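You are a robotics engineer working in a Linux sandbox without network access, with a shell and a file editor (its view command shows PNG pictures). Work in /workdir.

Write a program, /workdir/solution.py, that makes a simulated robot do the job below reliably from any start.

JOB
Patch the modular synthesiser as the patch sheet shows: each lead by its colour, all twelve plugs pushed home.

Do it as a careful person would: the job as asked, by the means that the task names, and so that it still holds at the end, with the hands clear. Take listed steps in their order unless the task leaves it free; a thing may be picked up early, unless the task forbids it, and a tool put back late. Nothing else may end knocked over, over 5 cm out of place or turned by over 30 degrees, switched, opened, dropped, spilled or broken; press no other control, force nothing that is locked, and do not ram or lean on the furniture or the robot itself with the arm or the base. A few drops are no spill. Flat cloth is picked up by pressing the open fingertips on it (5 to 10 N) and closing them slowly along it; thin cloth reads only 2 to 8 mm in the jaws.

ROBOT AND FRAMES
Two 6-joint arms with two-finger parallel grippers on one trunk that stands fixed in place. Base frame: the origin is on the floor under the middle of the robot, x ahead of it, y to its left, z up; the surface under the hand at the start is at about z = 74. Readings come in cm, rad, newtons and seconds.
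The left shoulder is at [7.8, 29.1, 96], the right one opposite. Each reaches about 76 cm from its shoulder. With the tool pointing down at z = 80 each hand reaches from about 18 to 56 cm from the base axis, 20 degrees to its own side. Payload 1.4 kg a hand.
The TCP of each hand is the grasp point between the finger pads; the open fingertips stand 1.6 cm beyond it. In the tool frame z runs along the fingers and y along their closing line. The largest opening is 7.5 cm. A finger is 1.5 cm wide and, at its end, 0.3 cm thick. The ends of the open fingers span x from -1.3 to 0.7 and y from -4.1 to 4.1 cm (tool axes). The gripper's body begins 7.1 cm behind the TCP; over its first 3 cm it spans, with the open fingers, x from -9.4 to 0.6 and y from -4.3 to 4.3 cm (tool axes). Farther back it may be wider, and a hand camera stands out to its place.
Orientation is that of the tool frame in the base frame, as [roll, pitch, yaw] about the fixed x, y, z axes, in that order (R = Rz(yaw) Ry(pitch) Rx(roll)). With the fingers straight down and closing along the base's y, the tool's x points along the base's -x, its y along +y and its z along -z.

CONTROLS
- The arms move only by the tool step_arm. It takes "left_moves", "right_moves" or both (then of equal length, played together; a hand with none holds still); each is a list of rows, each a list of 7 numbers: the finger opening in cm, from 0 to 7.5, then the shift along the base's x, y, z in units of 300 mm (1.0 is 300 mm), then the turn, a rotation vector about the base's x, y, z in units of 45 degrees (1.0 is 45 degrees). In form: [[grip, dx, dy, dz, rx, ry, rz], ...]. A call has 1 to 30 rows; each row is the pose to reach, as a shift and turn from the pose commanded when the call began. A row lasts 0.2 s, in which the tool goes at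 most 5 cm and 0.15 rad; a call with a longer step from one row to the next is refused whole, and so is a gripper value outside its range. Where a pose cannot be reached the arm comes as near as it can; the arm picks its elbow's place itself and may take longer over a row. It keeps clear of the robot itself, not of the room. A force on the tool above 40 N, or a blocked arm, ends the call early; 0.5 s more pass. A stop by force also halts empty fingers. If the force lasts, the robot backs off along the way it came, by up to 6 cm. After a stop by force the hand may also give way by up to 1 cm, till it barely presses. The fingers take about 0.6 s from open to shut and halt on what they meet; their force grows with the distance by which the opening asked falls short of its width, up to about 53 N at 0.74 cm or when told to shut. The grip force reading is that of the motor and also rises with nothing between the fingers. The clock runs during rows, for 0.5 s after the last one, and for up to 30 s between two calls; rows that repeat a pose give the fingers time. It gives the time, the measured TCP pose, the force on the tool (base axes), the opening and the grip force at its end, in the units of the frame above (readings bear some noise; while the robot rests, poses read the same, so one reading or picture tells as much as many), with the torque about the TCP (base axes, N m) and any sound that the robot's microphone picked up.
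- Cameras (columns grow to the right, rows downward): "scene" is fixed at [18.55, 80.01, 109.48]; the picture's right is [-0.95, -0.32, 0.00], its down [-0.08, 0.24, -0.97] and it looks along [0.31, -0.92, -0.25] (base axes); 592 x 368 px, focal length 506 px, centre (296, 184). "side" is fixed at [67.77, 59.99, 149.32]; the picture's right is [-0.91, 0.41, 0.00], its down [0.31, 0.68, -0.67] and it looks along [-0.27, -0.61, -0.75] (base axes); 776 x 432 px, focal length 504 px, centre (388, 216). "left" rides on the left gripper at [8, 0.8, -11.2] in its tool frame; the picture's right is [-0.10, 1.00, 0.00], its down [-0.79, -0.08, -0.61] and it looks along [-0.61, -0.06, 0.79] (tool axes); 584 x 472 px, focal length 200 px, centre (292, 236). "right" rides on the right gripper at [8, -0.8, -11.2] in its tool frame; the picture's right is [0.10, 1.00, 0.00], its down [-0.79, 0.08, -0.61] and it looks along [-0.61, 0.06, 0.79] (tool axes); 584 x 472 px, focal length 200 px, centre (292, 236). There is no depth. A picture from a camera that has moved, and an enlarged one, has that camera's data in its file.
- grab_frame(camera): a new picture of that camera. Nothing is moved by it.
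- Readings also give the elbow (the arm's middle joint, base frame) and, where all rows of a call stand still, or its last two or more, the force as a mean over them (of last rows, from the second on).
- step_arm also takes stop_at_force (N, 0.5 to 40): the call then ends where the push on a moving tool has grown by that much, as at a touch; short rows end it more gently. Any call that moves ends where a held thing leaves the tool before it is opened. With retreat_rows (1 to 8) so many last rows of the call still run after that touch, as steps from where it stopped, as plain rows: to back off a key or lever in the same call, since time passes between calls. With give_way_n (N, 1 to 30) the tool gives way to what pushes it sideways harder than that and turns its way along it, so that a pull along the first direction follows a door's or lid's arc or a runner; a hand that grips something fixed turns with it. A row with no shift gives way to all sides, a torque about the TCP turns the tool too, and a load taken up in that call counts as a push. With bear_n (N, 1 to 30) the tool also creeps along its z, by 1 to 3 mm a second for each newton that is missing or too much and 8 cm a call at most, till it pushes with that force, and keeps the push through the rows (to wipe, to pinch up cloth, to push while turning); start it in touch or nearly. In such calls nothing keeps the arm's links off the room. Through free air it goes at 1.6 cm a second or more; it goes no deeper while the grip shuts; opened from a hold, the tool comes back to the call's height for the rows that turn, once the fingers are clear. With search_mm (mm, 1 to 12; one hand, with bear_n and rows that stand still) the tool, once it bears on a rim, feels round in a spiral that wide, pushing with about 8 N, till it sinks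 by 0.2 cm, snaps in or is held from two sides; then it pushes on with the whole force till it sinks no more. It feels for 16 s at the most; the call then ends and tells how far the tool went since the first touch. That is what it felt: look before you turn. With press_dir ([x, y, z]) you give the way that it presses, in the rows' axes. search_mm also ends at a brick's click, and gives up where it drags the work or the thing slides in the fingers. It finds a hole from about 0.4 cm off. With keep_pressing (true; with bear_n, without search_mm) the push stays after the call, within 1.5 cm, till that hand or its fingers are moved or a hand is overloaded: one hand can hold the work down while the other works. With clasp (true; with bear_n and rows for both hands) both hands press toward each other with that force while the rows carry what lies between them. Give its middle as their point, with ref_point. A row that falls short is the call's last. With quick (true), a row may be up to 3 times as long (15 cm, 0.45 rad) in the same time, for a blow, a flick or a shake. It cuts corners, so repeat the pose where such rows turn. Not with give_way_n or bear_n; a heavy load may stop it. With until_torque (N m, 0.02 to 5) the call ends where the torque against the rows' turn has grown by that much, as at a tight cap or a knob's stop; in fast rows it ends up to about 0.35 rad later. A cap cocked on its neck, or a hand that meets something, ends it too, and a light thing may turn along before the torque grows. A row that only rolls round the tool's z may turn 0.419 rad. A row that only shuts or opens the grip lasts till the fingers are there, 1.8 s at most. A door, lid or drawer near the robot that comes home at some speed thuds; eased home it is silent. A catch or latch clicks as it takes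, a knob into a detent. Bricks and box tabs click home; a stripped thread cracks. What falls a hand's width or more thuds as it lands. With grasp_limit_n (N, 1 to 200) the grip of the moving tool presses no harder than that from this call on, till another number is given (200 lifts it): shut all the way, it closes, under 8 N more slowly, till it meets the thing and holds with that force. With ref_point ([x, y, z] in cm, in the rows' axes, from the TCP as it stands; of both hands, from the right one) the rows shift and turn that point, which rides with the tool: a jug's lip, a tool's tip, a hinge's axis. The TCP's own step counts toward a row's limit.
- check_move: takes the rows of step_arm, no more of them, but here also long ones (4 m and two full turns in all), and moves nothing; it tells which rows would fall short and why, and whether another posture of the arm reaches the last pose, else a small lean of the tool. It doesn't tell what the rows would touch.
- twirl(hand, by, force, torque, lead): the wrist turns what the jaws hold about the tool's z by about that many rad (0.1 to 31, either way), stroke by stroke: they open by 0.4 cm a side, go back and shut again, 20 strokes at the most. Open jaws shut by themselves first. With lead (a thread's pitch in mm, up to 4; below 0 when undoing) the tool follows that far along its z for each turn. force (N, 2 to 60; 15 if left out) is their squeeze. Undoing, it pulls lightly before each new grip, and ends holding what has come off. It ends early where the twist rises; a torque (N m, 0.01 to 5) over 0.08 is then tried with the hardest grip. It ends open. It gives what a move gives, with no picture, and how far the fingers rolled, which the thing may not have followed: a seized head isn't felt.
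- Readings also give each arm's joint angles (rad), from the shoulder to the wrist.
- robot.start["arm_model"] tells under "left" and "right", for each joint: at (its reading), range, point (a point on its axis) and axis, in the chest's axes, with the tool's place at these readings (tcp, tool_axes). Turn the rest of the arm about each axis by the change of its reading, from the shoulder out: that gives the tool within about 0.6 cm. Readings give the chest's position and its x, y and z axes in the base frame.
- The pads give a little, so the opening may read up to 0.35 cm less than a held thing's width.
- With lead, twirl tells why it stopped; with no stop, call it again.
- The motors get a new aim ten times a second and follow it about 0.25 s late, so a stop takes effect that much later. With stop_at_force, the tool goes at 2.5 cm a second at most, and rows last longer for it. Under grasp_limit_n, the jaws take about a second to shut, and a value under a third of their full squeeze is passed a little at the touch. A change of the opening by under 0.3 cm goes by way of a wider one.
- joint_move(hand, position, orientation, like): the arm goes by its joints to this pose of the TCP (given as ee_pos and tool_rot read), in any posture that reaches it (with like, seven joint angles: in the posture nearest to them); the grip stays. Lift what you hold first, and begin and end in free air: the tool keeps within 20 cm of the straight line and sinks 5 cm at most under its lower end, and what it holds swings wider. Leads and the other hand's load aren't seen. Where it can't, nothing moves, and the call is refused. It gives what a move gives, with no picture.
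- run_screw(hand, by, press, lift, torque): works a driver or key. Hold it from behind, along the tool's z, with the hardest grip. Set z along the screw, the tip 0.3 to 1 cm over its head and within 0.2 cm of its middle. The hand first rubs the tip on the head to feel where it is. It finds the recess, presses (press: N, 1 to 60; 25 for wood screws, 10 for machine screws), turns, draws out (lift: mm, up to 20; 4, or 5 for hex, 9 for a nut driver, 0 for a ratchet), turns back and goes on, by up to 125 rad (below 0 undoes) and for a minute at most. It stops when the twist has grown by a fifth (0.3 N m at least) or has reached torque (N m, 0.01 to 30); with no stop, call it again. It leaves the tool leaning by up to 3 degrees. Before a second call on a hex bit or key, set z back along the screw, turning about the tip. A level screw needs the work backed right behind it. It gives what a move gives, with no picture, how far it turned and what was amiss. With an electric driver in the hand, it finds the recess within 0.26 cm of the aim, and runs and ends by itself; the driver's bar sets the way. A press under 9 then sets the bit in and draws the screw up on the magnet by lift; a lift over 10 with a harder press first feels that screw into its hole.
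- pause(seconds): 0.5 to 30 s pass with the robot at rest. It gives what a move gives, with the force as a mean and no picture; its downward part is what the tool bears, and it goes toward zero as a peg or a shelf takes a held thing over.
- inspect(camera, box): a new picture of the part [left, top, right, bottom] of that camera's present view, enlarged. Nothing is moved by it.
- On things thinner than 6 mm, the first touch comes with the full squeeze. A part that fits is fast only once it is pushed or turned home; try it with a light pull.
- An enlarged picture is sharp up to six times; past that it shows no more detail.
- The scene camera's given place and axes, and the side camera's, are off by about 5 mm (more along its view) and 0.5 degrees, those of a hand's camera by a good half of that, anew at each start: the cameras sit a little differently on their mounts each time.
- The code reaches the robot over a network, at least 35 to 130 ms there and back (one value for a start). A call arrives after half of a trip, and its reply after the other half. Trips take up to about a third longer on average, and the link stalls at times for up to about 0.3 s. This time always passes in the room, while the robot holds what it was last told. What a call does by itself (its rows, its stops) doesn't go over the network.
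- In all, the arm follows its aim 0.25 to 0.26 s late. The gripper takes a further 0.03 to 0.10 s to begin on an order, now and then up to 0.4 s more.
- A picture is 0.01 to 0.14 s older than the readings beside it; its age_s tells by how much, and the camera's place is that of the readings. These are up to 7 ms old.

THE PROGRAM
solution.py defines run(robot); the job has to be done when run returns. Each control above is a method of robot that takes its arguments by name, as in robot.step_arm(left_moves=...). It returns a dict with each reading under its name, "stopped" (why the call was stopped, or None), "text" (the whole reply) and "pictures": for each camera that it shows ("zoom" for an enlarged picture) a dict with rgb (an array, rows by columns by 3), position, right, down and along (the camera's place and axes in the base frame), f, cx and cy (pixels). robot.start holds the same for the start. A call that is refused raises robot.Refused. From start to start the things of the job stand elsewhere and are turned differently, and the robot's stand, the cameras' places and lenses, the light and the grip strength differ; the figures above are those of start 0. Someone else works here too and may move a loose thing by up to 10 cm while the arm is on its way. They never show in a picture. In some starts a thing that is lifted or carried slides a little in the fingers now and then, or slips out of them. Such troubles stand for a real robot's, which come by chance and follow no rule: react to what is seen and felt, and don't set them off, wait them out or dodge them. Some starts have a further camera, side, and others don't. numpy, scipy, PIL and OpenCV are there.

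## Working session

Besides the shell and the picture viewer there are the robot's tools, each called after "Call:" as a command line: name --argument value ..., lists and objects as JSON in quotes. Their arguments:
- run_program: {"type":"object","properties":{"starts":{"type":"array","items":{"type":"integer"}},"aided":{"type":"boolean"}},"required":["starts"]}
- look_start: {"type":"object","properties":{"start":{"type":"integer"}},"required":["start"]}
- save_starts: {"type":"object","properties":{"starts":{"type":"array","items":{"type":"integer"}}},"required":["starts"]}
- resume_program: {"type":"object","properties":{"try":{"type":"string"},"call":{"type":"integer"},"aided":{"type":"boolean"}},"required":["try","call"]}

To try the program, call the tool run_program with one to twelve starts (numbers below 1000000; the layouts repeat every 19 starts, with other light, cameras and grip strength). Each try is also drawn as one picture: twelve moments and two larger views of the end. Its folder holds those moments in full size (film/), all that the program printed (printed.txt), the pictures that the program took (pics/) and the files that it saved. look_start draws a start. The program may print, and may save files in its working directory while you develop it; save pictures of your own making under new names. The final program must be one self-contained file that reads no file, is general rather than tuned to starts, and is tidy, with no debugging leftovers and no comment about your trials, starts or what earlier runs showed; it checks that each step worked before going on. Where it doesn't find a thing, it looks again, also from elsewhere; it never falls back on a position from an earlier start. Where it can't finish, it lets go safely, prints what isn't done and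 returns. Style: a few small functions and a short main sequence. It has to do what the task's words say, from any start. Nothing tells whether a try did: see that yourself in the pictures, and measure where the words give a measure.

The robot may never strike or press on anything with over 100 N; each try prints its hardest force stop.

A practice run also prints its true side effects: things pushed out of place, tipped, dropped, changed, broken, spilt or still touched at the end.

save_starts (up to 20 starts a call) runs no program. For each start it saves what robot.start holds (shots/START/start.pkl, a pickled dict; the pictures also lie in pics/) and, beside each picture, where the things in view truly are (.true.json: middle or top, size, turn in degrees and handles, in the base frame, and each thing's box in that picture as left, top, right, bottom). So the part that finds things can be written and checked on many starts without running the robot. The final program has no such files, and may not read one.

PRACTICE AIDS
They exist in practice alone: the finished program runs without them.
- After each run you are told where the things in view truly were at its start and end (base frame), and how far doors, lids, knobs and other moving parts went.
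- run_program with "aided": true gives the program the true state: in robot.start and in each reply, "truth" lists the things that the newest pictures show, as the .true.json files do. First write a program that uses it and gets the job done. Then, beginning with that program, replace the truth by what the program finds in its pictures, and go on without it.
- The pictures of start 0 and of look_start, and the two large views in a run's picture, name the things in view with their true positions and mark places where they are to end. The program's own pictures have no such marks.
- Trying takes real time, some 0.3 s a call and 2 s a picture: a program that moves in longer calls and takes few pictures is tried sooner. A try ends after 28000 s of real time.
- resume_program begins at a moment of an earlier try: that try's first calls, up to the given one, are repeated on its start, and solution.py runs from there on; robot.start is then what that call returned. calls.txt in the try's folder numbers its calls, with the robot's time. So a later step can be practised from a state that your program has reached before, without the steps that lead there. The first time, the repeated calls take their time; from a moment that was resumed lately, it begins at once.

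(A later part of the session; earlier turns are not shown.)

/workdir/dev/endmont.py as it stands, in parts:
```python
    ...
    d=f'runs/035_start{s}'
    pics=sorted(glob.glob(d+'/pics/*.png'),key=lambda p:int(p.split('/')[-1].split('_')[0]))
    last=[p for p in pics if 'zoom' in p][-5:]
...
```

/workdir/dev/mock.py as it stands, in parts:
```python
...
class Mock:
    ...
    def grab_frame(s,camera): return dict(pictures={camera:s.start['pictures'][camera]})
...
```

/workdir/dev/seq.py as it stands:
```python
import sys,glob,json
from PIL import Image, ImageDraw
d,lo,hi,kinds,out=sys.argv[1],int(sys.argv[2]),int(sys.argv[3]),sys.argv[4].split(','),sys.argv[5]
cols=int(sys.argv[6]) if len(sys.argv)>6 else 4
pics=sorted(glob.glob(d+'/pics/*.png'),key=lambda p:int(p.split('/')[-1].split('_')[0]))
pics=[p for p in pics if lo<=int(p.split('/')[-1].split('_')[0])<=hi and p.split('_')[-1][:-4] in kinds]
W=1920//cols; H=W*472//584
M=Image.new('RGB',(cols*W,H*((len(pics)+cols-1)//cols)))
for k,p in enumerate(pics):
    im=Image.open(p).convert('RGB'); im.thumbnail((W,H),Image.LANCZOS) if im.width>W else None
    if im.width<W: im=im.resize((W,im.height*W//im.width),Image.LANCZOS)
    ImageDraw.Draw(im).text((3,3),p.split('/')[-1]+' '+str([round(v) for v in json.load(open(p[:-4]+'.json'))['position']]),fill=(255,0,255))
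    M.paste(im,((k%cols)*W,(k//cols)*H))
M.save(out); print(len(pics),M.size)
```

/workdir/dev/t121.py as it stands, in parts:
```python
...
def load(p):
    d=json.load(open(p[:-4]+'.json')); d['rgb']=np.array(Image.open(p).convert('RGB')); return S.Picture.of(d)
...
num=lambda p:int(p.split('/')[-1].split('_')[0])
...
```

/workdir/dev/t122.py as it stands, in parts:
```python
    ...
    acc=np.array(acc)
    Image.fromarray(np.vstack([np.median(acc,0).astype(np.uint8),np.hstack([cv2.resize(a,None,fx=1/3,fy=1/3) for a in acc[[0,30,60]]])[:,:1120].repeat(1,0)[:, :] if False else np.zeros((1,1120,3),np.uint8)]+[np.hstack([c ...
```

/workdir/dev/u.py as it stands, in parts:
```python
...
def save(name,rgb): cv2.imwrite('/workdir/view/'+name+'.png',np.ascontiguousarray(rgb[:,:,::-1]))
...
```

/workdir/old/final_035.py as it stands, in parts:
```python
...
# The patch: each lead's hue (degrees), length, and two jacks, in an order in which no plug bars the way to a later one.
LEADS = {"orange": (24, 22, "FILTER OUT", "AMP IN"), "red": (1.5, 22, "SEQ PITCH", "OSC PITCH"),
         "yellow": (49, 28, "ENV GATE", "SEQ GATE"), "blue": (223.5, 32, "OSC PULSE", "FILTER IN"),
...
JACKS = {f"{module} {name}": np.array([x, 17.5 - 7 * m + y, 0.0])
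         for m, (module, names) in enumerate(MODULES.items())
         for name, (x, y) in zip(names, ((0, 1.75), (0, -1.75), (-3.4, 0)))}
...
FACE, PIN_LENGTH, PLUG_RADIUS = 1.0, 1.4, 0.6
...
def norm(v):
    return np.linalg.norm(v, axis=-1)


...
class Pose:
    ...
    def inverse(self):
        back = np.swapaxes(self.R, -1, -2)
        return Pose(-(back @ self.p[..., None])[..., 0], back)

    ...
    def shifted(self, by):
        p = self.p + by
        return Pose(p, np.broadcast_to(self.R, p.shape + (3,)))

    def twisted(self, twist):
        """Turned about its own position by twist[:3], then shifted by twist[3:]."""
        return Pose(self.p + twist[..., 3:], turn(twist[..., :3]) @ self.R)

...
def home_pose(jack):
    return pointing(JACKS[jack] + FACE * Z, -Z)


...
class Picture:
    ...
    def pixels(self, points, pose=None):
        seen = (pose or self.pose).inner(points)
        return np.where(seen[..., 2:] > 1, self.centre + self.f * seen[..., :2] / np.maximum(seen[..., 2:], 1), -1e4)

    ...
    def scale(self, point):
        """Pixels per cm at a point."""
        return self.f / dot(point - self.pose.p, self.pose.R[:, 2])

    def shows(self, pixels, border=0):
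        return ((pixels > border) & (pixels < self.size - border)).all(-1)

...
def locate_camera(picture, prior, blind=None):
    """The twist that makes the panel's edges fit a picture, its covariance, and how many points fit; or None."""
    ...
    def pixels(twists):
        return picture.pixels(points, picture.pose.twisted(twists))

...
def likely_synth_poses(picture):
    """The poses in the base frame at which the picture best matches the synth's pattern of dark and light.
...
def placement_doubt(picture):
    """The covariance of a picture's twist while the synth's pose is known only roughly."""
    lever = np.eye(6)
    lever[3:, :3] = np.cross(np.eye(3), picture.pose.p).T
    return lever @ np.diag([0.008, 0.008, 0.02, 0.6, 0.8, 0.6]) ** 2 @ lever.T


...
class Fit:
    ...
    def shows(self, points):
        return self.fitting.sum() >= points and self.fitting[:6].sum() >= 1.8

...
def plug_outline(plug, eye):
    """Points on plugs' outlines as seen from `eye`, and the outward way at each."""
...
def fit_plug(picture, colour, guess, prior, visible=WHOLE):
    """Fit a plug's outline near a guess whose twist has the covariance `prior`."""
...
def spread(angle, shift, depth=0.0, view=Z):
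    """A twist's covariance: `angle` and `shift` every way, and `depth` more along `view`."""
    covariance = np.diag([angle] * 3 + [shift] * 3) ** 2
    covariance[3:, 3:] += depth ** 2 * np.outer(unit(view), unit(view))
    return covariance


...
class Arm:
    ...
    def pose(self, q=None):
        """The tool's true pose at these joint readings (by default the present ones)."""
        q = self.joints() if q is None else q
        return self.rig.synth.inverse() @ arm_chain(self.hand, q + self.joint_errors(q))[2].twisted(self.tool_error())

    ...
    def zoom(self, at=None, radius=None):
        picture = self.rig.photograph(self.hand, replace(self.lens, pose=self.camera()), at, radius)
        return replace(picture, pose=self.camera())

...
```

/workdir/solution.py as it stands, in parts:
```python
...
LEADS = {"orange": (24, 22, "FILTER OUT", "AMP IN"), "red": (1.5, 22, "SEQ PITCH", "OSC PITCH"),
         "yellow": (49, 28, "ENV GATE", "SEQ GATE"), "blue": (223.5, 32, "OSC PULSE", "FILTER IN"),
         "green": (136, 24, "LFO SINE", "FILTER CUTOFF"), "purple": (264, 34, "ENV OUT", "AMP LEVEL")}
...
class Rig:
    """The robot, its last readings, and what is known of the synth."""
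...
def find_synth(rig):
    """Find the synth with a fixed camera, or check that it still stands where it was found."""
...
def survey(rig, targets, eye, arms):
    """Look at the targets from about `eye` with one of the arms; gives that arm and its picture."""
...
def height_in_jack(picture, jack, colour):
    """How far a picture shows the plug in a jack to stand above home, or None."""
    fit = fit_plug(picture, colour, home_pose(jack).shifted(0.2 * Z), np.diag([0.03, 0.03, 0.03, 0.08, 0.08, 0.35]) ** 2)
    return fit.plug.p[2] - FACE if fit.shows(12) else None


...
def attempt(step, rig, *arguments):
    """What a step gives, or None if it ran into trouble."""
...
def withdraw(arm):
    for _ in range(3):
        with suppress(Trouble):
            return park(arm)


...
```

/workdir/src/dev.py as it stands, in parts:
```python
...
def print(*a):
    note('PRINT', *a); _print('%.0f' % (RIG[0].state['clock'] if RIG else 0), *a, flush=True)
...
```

View /workdir/runs/036_start304/film.png

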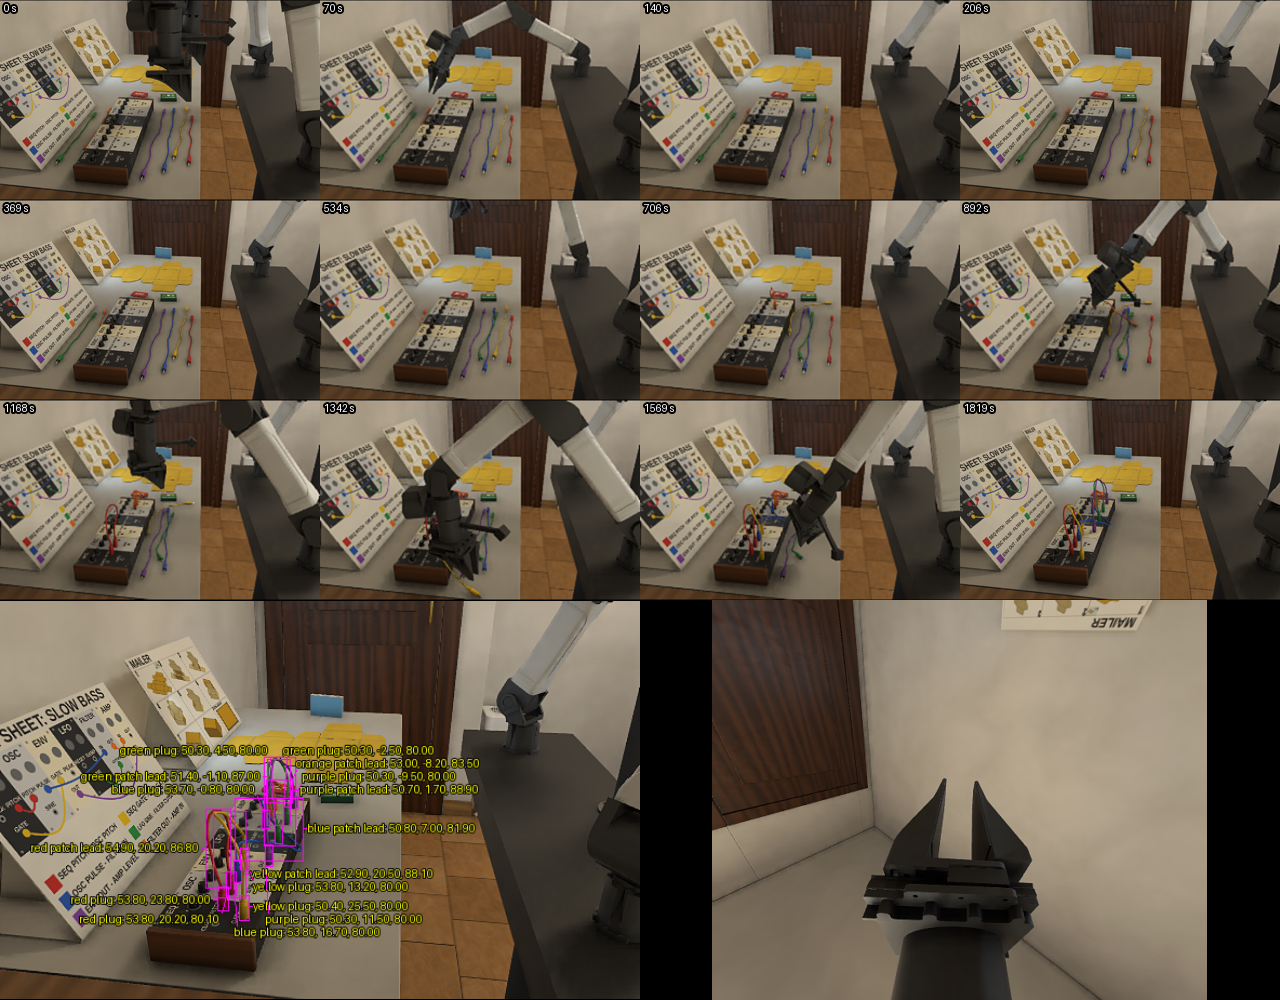

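View /workdir/runs/036_start317/film.png

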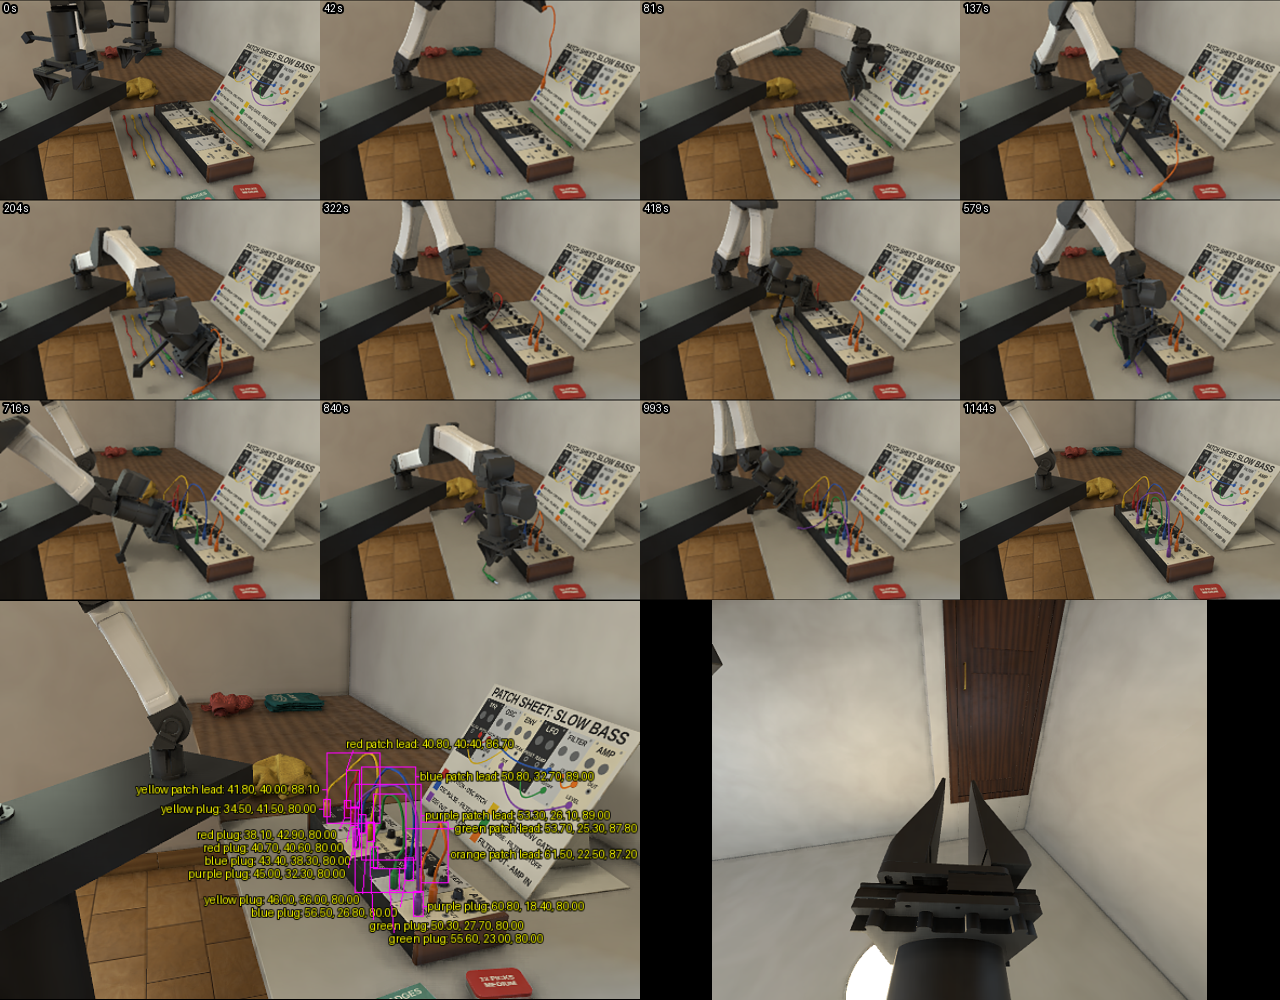

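```bash
cd /workdir && cat > dev/t127.py <<'E'
from t121 import *
from S import *
from PIL import ImageDraw
rows=[]
for start in (304,316,317):
    d=f'runs/036_start{start}'
    pics=sorted(glob.glob(d+'/pics/*.png'),key=num)
    view=load([p for p in pics if 'scene' in p and num(p)>0][0]); zoom=load([p for p in pics if 'zoom' in p][0])
    rough=next(likely_synth_poses(view)); pic=replace(zoom,pose=rough.inverse()@zoom.pose)
    synth=zoom.pose@pic.pose.twisted(locate_camera(pic,placement_doubt(pic))[0]).inverse()
    tw=None; tiles=[]
    for p in pics[-22:]:
        pic=load(p); pic.pose=synth.inverse()@pic.pose
        if 'zoom' not in p:
            f=locate_camera(pic,spread(0.06,1.8)); tw=f[0] if f else None; at=pic.pose.p; continue
        if tw is None or norm(at-pic.pose.p)>0.3 or pic.pose.p[2]<9: continue
        pic.pose=pic.pose.twisted(tw); f=locate_camera(pic,spread(0.004,0.1))
        if f: pic.pose=pic.pose.twisted(f[0])
        J=JACKS['FILTER OUT']
        if not pic.shows(pic.pixels(np.array([J,J+2*Z])),10).all(): continue
        fit=fit_plug(pic,'orange',home_pose('FILTER OUT').shifted(0.2*Z),np.diag([0.03,0.03,0.03,0.08,0.08,0.35])**2)
        print(start,os.path.basename(p),'h %.2f'%(fit.plug.p[2]-FACE),'fit %.0f face %.1f'%(fit.fitting.sum(),fit.fitting[:6].sum()),pic.pose.p.round(0))
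        c=pic.pixels(J[None]+1.2*Z)[0]; r=2.6*pic.scale(J); k=400/(2*r)
        im=Image.fromarray(pic.rgb).transform((400,400),Image.EXTENT,(*(c-r),*(c+r)),Image.BICUBIC); D=ImageDraw.Draw(im)
        for q in (pic.pixels(plug_outline(home_pose('FILTER OUT'),pic.pose.p)[0])-c+r)*k: D.ellipse((*(q-1.5),*(q+1.5)),fill=(0,255,255))
        D.text((3,3),f'{start} {os.path.basename(p)}',fill=(255,0,255)); tiles.append(im)
    rows.append(tiles[-5:])
M=Image.new('RGB',(2000,1200))
for i,t in enumerate(rows):
    for j,im in enumerate(t): M.paste(im,(400*j,400*i))
M.save('tmp/s1.png')
E
SOL=old/final_035.py OMP_NUM_THREADS=1 python3 dev/t127.py
```

```text
304 1195_zoom.png h -0.10 fit 15 face 0.0 [-21.  -2.  16.]
304 1198_zoom.png h -0.03 fit 16 face 0.0 [-21.  -2.  16.]
304 1201_zoom.png h 0.03 fit 13 face 1.4 [-19.  -3.  16.]
316 591_zoom.png h 0.16 fit 16 face 0.0 [-21.  -2.  17.]
316 594_zoom.png h 0.28 fit 15 face 0.0 [-21.  -2.  17.]
316 598_zoom.png h 0.20 fit 28 face 6.0 [-20. -13.  17.]
317 821_zoom.png h -0.05 fit 15 face 0.9 [-20.  -1.  17.]
317 828_zoom.png h 0.01 fit 17 face 1.4 [-22.   7.  17.]
```

View /workdir/tmp/s1.png

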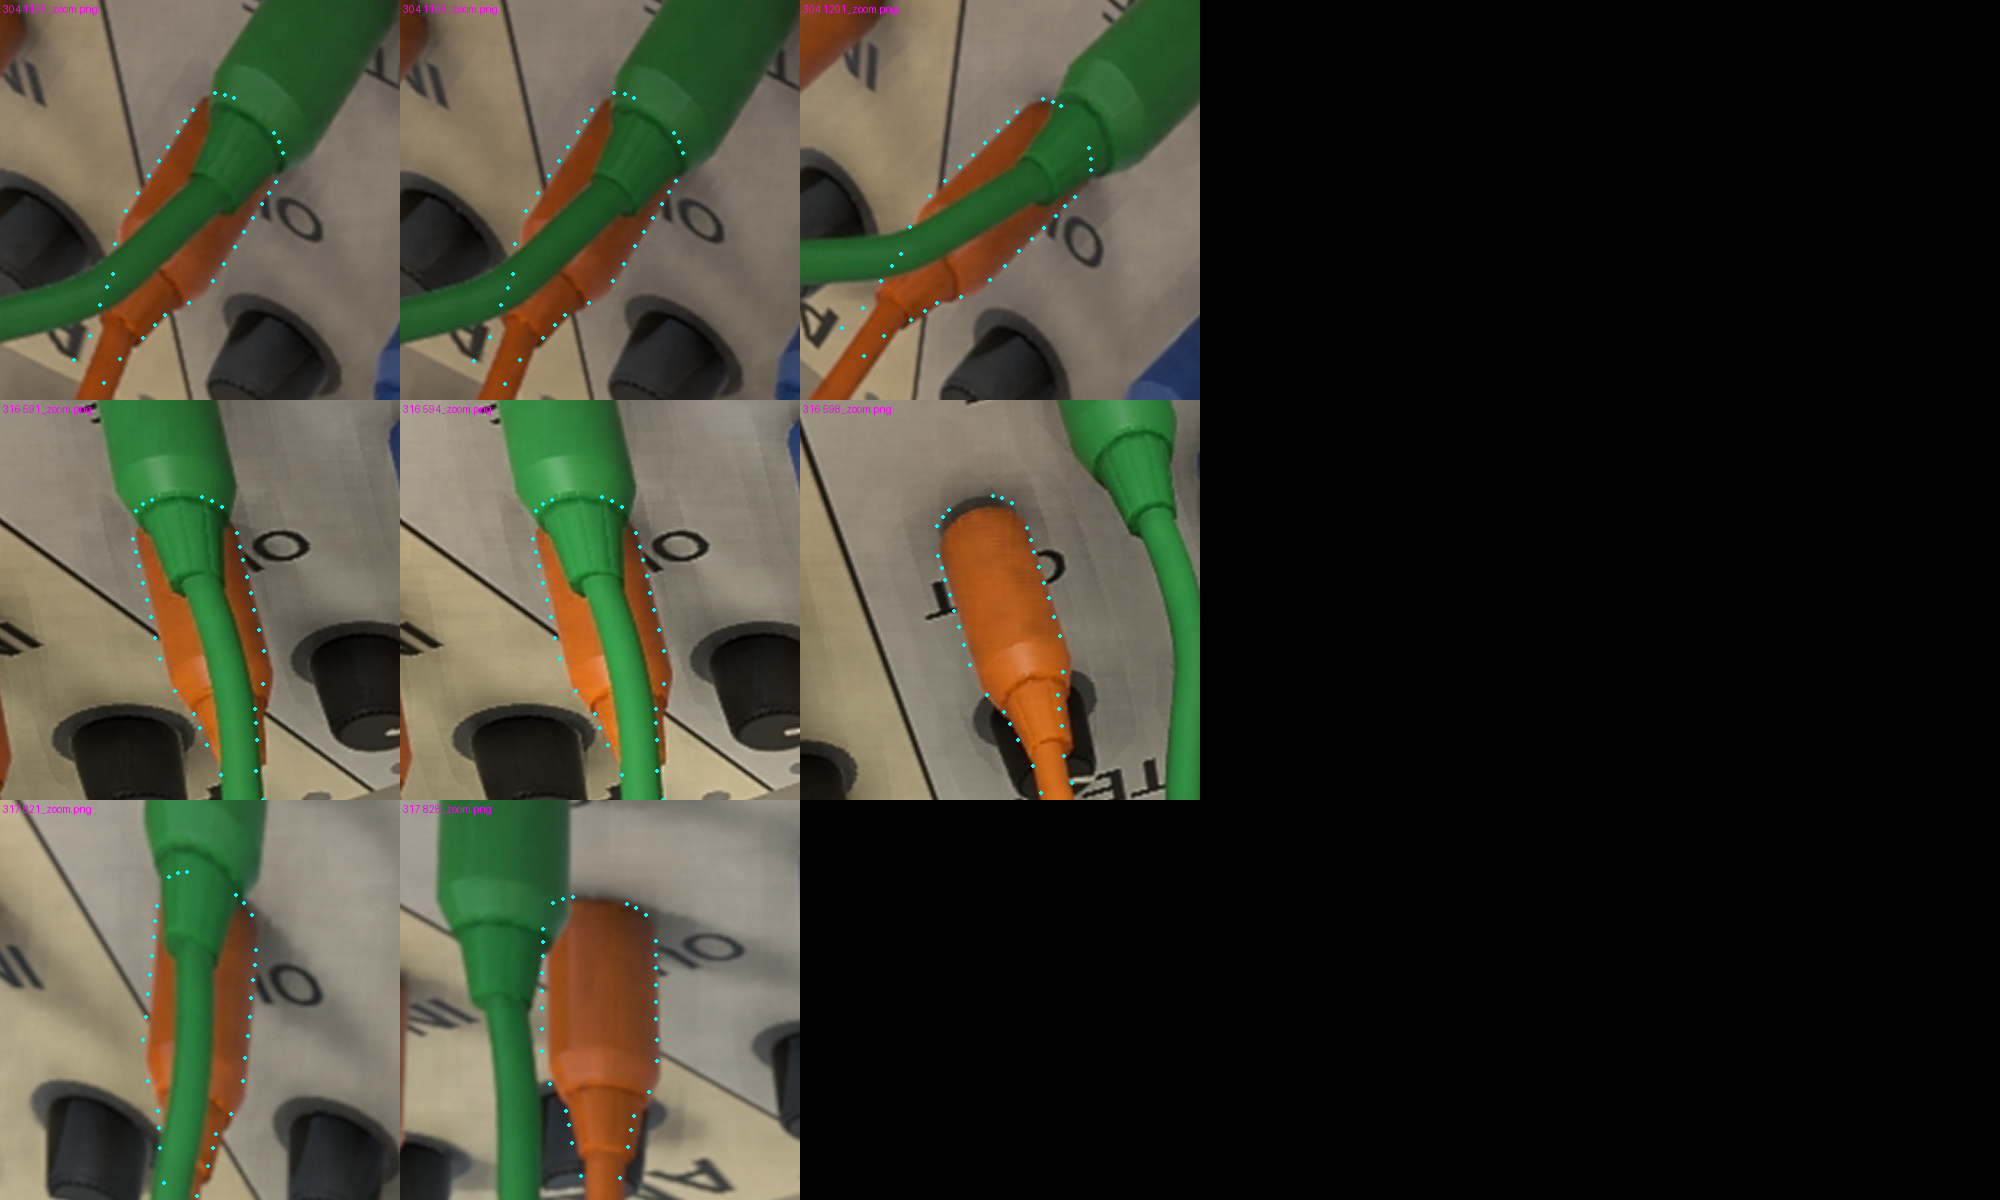

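```bash
cd /workdir && cat notes.txt | head -60; tail -12 runs/036_start316/calls.txt; python3 dev/seq.py runs/036_start316 95 215 zoom,left,right,scene tmp/s1.png 7; cat dev/rake.py | head -40
```

```text
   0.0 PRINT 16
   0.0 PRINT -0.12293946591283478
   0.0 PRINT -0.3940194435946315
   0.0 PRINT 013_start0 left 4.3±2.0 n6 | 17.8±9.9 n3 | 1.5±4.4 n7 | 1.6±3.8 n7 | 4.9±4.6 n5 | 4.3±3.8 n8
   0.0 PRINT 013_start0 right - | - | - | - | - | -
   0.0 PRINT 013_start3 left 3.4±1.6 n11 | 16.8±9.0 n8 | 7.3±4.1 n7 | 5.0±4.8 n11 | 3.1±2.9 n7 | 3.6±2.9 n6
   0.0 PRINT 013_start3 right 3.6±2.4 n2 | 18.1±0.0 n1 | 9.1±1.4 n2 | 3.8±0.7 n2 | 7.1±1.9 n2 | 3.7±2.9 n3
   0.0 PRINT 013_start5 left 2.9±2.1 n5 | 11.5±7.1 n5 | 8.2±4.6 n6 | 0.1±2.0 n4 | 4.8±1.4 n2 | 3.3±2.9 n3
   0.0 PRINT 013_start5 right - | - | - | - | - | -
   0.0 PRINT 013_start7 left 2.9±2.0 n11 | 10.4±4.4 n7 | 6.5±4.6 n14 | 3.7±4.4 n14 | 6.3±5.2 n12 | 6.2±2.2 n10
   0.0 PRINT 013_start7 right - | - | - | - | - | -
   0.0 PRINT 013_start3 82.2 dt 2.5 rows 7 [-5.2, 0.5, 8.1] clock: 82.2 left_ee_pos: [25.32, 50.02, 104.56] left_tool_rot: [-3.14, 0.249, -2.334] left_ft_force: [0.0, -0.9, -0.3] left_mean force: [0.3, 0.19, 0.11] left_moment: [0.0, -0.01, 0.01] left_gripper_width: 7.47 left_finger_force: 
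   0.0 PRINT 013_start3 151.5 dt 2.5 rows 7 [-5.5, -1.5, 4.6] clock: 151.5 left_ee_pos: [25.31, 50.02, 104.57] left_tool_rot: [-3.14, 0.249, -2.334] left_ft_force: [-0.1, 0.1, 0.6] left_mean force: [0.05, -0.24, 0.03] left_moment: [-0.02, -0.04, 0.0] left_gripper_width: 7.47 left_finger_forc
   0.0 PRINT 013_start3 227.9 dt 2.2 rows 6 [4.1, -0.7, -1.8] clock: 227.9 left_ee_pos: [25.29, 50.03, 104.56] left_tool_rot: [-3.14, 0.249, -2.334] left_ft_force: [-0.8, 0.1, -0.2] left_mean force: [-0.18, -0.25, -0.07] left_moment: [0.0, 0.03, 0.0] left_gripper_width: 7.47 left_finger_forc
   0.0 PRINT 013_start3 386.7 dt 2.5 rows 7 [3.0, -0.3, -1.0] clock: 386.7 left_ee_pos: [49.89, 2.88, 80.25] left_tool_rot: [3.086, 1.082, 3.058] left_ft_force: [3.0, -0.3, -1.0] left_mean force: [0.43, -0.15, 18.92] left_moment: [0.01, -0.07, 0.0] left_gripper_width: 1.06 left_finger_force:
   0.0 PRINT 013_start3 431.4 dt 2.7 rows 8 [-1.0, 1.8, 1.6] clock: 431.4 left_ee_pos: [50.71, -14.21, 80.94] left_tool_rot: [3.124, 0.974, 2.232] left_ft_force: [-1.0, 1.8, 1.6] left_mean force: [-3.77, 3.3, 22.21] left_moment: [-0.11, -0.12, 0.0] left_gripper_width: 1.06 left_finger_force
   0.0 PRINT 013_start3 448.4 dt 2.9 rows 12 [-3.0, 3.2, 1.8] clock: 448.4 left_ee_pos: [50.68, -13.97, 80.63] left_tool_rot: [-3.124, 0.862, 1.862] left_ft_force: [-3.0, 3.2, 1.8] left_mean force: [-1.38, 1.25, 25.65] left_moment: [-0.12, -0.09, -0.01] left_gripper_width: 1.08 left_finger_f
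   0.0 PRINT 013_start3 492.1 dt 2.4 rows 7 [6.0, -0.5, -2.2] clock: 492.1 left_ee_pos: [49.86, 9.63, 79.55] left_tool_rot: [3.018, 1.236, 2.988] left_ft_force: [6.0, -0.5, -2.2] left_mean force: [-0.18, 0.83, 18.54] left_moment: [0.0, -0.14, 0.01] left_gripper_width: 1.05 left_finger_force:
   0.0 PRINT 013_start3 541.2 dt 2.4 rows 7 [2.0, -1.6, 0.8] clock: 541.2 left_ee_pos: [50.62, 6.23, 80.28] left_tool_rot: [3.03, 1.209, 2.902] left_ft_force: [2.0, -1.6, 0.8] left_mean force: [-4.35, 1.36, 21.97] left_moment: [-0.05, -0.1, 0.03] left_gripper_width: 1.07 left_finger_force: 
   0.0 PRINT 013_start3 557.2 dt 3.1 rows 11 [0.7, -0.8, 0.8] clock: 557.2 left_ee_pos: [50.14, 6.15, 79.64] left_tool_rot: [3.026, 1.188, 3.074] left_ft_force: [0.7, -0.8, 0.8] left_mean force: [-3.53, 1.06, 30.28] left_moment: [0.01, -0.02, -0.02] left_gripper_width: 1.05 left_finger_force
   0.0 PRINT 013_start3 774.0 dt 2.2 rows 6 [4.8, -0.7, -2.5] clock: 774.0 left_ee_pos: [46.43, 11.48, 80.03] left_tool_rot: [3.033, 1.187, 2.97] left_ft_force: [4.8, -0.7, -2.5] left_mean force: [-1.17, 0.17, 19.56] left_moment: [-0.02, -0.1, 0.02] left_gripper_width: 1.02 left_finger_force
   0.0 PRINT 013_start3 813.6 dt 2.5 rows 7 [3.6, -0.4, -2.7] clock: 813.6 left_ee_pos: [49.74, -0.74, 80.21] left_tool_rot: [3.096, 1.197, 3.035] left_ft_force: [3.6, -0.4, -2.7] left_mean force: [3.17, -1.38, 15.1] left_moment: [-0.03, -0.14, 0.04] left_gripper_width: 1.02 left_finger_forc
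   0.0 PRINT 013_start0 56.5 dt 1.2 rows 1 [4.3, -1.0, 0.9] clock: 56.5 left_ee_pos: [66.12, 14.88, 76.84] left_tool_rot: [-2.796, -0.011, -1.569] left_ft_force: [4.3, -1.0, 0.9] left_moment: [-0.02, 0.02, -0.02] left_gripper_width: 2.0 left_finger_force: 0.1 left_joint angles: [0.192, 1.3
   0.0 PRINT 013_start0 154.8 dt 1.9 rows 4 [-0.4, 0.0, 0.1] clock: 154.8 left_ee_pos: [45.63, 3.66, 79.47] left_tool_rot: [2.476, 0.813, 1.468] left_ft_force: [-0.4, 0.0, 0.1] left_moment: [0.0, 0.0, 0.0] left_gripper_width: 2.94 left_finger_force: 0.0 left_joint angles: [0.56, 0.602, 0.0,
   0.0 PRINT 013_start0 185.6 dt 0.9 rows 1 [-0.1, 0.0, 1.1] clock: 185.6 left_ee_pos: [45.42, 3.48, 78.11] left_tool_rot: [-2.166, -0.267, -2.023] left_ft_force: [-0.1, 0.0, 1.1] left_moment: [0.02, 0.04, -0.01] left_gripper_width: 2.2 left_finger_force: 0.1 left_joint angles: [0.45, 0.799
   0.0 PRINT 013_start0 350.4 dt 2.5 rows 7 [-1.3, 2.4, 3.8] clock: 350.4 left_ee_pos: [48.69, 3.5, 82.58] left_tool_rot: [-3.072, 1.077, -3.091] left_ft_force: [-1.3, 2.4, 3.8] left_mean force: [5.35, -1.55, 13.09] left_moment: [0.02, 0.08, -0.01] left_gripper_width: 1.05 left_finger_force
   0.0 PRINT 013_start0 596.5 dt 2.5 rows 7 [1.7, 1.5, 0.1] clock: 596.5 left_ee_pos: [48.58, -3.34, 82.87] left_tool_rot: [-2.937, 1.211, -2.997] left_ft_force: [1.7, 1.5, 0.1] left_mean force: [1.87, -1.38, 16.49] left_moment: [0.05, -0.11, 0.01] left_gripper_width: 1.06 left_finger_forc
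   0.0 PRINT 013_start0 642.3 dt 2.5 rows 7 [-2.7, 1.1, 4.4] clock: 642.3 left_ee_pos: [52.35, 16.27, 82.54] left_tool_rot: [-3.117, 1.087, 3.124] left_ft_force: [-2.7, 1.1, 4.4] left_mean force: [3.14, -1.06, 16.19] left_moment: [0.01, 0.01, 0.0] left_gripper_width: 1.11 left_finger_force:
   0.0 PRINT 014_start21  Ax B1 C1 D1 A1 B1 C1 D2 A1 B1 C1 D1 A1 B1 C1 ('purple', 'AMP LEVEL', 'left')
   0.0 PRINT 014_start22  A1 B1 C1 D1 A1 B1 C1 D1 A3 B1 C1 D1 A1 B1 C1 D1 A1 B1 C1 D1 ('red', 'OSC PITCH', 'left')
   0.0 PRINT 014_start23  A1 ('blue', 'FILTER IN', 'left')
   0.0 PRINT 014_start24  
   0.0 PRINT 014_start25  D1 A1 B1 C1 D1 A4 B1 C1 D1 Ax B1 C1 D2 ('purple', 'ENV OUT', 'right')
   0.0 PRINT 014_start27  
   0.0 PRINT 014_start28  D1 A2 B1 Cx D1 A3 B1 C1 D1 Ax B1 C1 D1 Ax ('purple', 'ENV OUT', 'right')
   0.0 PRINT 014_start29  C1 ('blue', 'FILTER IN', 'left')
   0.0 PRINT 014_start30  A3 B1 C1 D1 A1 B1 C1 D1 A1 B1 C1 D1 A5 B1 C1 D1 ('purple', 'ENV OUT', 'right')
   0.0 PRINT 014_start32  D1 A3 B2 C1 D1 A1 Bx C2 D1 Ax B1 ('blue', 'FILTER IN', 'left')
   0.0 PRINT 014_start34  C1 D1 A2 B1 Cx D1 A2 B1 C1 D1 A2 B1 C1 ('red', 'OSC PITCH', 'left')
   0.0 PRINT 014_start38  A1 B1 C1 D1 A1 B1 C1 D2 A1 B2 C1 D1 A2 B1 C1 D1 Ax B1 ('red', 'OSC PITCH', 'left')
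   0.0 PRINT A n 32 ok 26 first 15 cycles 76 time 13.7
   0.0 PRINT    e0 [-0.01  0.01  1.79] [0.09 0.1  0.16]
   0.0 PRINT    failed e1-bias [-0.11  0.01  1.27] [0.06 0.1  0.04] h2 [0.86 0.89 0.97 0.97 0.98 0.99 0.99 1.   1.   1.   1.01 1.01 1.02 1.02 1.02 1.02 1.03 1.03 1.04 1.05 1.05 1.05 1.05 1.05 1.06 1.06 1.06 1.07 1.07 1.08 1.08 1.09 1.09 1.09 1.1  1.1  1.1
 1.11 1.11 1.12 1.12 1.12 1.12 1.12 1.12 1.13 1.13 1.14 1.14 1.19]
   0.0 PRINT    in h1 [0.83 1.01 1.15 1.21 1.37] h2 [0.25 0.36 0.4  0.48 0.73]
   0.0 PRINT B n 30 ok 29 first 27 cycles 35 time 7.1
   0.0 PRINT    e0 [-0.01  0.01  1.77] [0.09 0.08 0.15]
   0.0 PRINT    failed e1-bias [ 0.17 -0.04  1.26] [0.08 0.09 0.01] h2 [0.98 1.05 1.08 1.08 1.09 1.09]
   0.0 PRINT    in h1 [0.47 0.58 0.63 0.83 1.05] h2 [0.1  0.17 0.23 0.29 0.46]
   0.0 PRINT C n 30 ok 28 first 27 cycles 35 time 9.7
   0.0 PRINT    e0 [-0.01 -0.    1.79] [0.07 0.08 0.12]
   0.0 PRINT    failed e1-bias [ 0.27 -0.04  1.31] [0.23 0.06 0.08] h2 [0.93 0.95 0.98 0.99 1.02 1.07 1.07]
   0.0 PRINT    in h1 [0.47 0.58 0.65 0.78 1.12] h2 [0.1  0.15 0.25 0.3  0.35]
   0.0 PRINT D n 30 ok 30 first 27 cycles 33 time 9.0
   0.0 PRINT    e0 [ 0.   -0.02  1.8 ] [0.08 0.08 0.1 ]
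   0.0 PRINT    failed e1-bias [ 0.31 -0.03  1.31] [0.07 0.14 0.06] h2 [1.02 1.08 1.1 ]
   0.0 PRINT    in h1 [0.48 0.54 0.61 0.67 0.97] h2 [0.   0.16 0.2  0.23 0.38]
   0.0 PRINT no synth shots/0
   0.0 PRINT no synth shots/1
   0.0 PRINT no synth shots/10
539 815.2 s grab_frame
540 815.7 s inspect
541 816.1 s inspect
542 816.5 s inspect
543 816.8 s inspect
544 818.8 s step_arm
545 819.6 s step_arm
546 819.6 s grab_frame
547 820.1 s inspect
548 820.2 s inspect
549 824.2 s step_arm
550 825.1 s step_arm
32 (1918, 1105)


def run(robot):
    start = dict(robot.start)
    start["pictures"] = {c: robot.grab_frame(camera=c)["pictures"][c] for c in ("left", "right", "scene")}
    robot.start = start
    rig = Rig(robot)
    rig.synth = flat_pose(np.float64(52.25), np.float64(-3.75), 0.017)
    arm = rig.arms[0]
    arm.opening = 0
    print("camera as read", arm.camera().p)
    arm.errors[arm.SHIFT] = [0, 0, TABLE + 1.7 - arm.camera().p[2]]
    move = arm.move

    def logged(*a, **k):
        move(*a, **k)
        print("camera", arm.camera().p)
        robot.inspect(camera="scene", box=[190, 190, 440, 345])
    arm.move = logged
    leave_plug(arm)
```

View /workdir/tmp/s1.png

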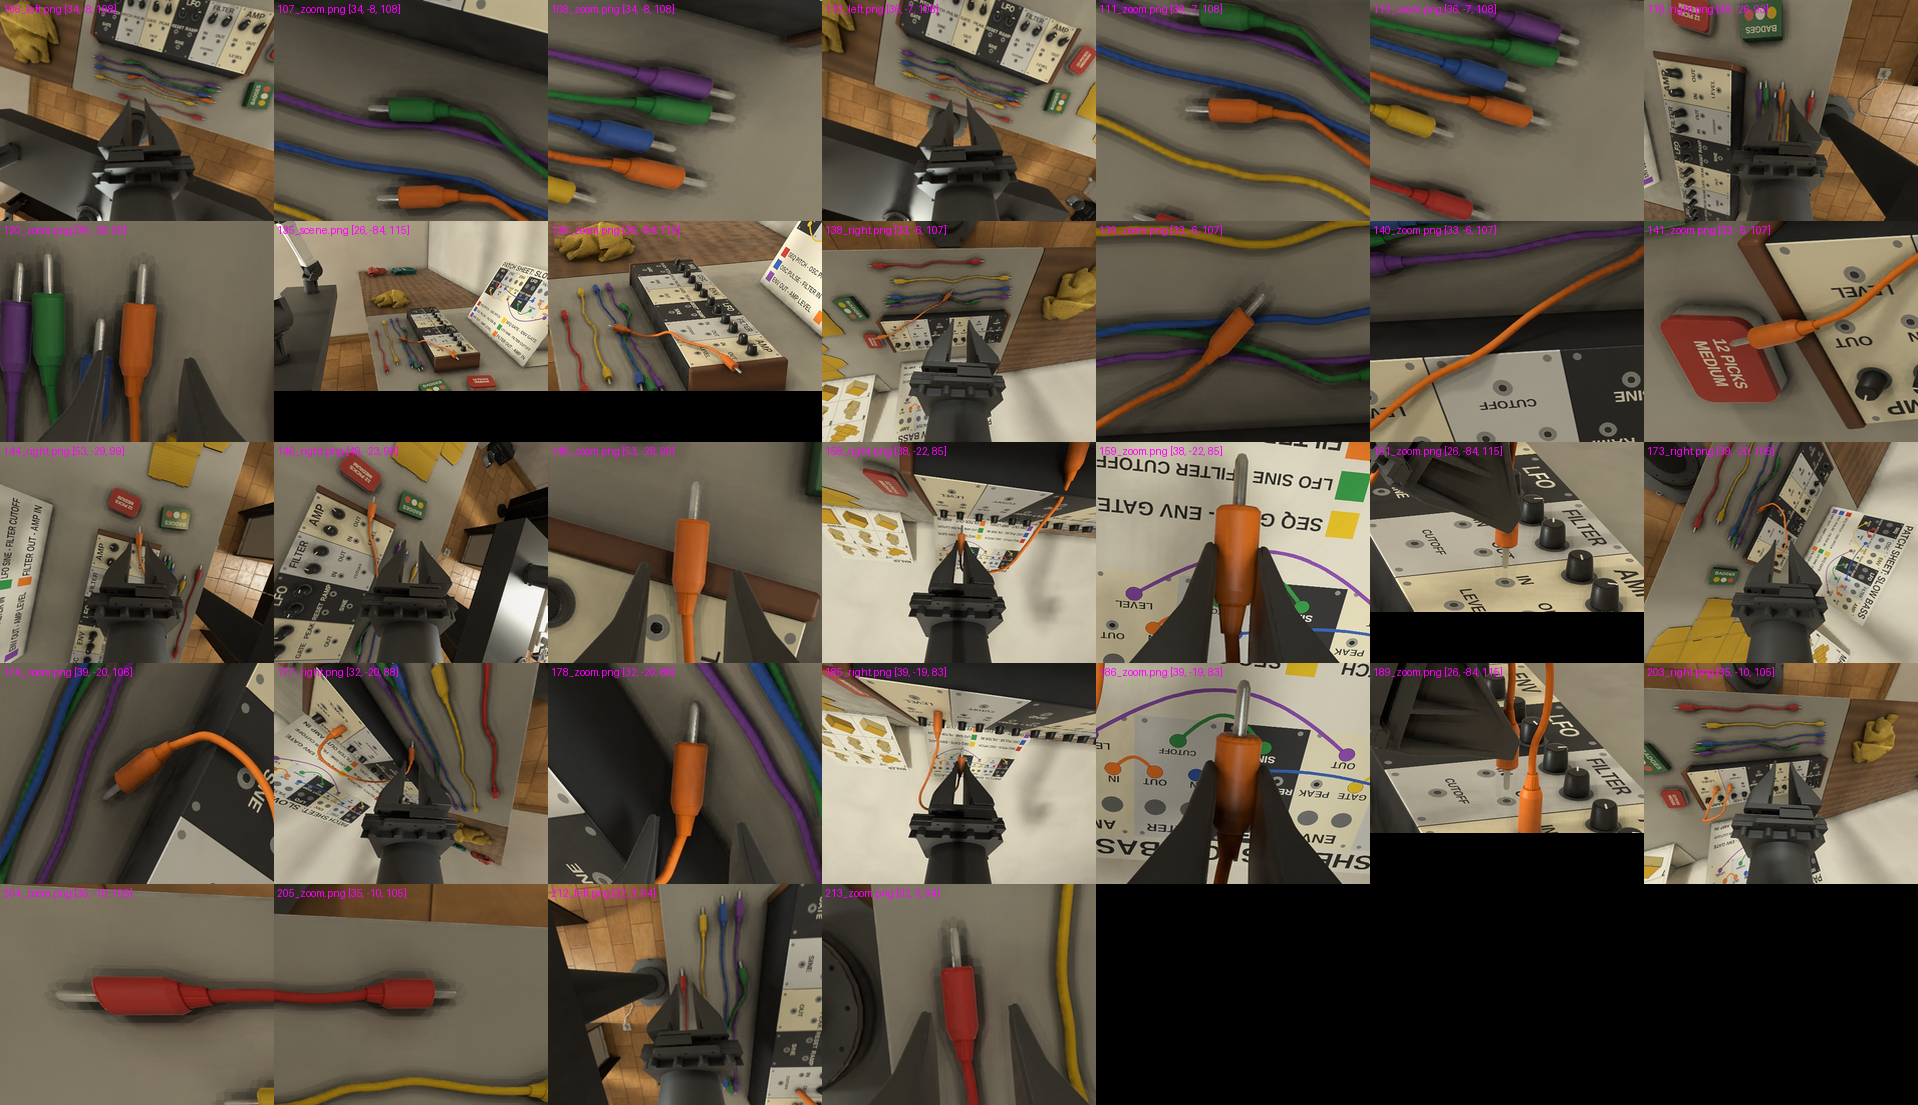

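```bash
cd /workdir && cp old/final_035.py solution.py && cat >> solution.py <<'E'


def run(robot):
    start = dict(robot.start)
    start["pictures"] = {c: robot.grab_frame(camera=c)["pictures"][c] for c in ("left", "right", "scene")}
    robot.start = start
    rig = Rig(robot)
    call = rig.call

    def logged(control, **a):
        reply = call(control, **a)
        if control == "inspect":
            print("   truth", [(t["name"], t["centre"], t.get("tilt"), t.get("foot_top_z")) for t in reply.get("truth", []) if "plug" in t["name"]])
        if reply.get("heard") or reply.get("stopped"):
            print("   heard", reply.get("heard"), reply.get("stopped"))
        return reply
    rig.call = logged
    find_synth(rig)
    rig.seated = {jack: colour for colour in LEADS for jack in LEADS[colour][2:]}

    def measure():
        for across in (-20, -3):
            arm, _ = survey(rig, np.array([JACKS["FILTER OUT"] + Z]), np.array([-20.0, across, 17]), rig.arms)
            picture = arm.zoom(JACKS["FILTER OUT"] + Z, 4)
            print("seen", height_in_jack(picture, "FILTER OUT", "orange"))
    measure()
    rig.colour = "orange"
    attempt(press_again, rig, "FILTER OUT", 0.2)
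    print("snaps", rig.snaps)
    measure()
    withdraw(rig.busy)
E
```

```text
(no output)
```

Call:
resume_program --try "036_start316" --call 550 --aided true

```text
start 316: the program ran to its end; ended at 868 s after 36 calls; force stops 0; side effects: none; picture: runs/037_start316/film.png
truly, at the start (base frame, cm): red patch lead middle [32.9, -10.4, 74.3]; red plug middle [32.7, 2.8, 74.6], turned 1.0 degrees; red plug middle [33.0, -23.5, 74.6], turned -180.0 degrees; yellow patch lead middle [36.9, -3.5, 74.3]; yellow plug middle [37.2, 12.7, 74.6], turned 179.0 degrees; yellow plug middle [36.8, -19.7, 74.6], turned 0.0 degrees; blue patch lead middle [40.3, -4.1, 74.3]; blue plug middle [40.4, 14.1, 74.6], turned 180.0 degrees; blue plug middle [40.4, -22.3, 74.6], turned 0.0 degrees; green patch lead middle [71.4, -0.1, 74.3]; green plug middle [71.8, 14.1, 74.6], turned -1.0 degrees; green plug middle [71.0, -14.3, 74.6], turned 178.0 degrees; purple patch lead middle [43.3, -4.7, 74.3]; purple plug middle [43.3, 14.5, 74.6], turned 179.0 degrees; purple plug middle [43.3, -23.9, 74.6], turned 1.0 degrees; orange patch lead middle [67.9, 5.9, 74.3]
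truly, at the end (base frame, cm): red patch lead middle [54.0, 5.6, 87.0]; red plug middle [53.6, 9.1, 80.1], turned 11.0 degrees; red plug middle [53.5, 5.5, 80.0], turned 126.0 degrees; yellow patch lead middle [53.1, 4.1, 88.4]; yellow plug middle [50.3, 10.9, 80.1], turned -5.0 degrees; yellow plug middle [53.3, -1.4, 80.0], turned 121.0 degrees; blue patch lead middle [54.0, -5.9, 88.9]; blue plug middle [53.4, 2.1, 80.0], turned 73.0 degrees; blue plug middle [52.8, -15.4, 80.0], turned 177.0 degrees; green patch lead middle [52.6, -14.7, 85.9]; green plug middle [49.6, -10.0, 80.1], turned -99.0 degrees; green plug middle [49.3, -17.0, 80.1], turned -118.0 degrees; purple patch lead middle [52.4, -12.8, 87.7]; purple plug middle [49.8, -3.1, 80.1], turned 46.0 degrees; purple plug middle [49.1, -24.0, 80.1], turned -170.0 degrees; orange patch lead middle [54.2, -19.6, 86.9]
, -15.4, 80.0], 0, [77.6, 82.4]), ('green plug', [49.6, -10.1, 80.1], 0, [77.7, 82.5]), ('green plug', [49.3, -17.1, 80.1], 1, [77.7, 82.5]), ('purple plug', [49.8, -3.1, 80.1], 0, [77.7, 82.5]), ('purple plug', [49.1, -24.1, 80.1], 0, [77.7, 82.5])]
   truth [('red plug', [53.6, 9.1, 80.1], 1, [77.6, 82.5]), ('red plug', [53.5, 5.5, 80.0], 1, [77.6, 82.4]), ('yellow plug', [50.3, 10.9, 80.1], 0, [77.7, 82.5]), ('yellow plug', [53.3, -1.4, 80.0], 0, [77.6, 82.4]), ('blue plug', [53.4, 2.1, 80.0], 0, [77.6, 82.4]), ('blue plug', [52.8, -15.4, 80.0], 0, [77.6, 82.4]), ('green plug', [49.6, -10.1, 80.1], 0, [77.7, 82.5]), ('green plug', [49.3, -17.1, 80.1], 1, [77.7, 82.5]), ('purple plug', [49.8, -3.1, 80.1], 0, [77.7, 82.5]), ('purple plug', [49.1, -24.1, 80.1], 0, [77.7, 82.5])]
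seen 0.21541486566717194
   truth [('red plug', [53.6, 9.1, 80.1], 1, [77.6, 82.5]), ('red plug', [53.5, 5.5, 80.0], 1, [77.6, 82.4]), ('yellow plug', [50.3, 10.9, 80.1], 0, [77.7, 82.5]), ('yellow plug', [53.3, -1.4, 80.0], 0, [77.6, 82.4]), ('blue plug', [53.4, 2.1, 80.0], 0, [77.6, 82.4]), ('blue plug', [52.8, -15.4, 80.0], 0, [77.6, 82.4]), ('green plug', [49.6, -10.1, 80.1], 0, [77.7, 82.5]), ('green plug', [49.3, -17.1, 80.1], 1, [77.7, 82.5]), ('purple plug', [49.8, -3.1, 80.1], 0, [77.7, 82.5]), ('purple plug', [49.1, -24.1, 80.1], 0, [77.7, 82.5])]
seen None
snaps 0
   truth [('red plug', [53.6, 9.1, 80.1], 1, [77.6, 82.5]), ('red plug', [53.5, 5.5, 80.0], 1, [77.6, 82.4]), ('yellow plug', [50.3, 10.9, 80.1], 0, [77.7, 82.5]), ('yellow plug', [53.3, -1.4, 80.0], 0, [77.6, 82.4]), ('blue plug', [53.4, 2.1, 80.0], 0, [77.6, 82.4]), ('blue plug', [52.8, -15.4, 80.0], 0, [77.6, 82.4]), ('green plug', [49.6, -10.0, 80.1], 0, [77.7, 82.5]), ('green plug', [49.3, -17.0, 80.1], 1, [77.7, 82.5]), ('purple plug', [49.8, -3.1, 80.1], 0, [77.7, 82.5]), ('purple plug', [49.1, -24.0, 80.1], 0, [77.7, 82.5])]
seen 0.06980357456743169
   truth [('red plug', [53.6, 9.1, 80.1], 1, [77.6, 82.5]), ('red plug', [53.5, 5.5, 80.0], 1, [77.6, 82.4]), ('yellow plug', [50.3, 10.9, 80.1], 0, [77.7, 82.5]), ('yellow plug', [53.3, -1.4, 80.0], 0, [77.6, 82.4]), ('blue plug', [53.4, 2.1, 80.0], 0, [77.6, 82.4]), ('blue plug', [52.8, -15.4, 80.0], 0, [77.6, 82.4]), ('green plug', [49.6, -10.0, 80.1], 0, [77.7, 82.5]), ('green plug', [49.3, -17.0, 80.1], 1, [77.7, 82.5]), ('purple plug', [49.8, -3.1, 80.1], 0, [77.7, 82.5]), ('purple plug', [49.1, -24.0, 80.1], 0, [77.7, 82.5])]
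seen 0.05120890331858319
```

```bash
cd /workdir && cp solution.py tmp/h316.py && cp old/final_035.py solution.py
```

```text
(no output)
```

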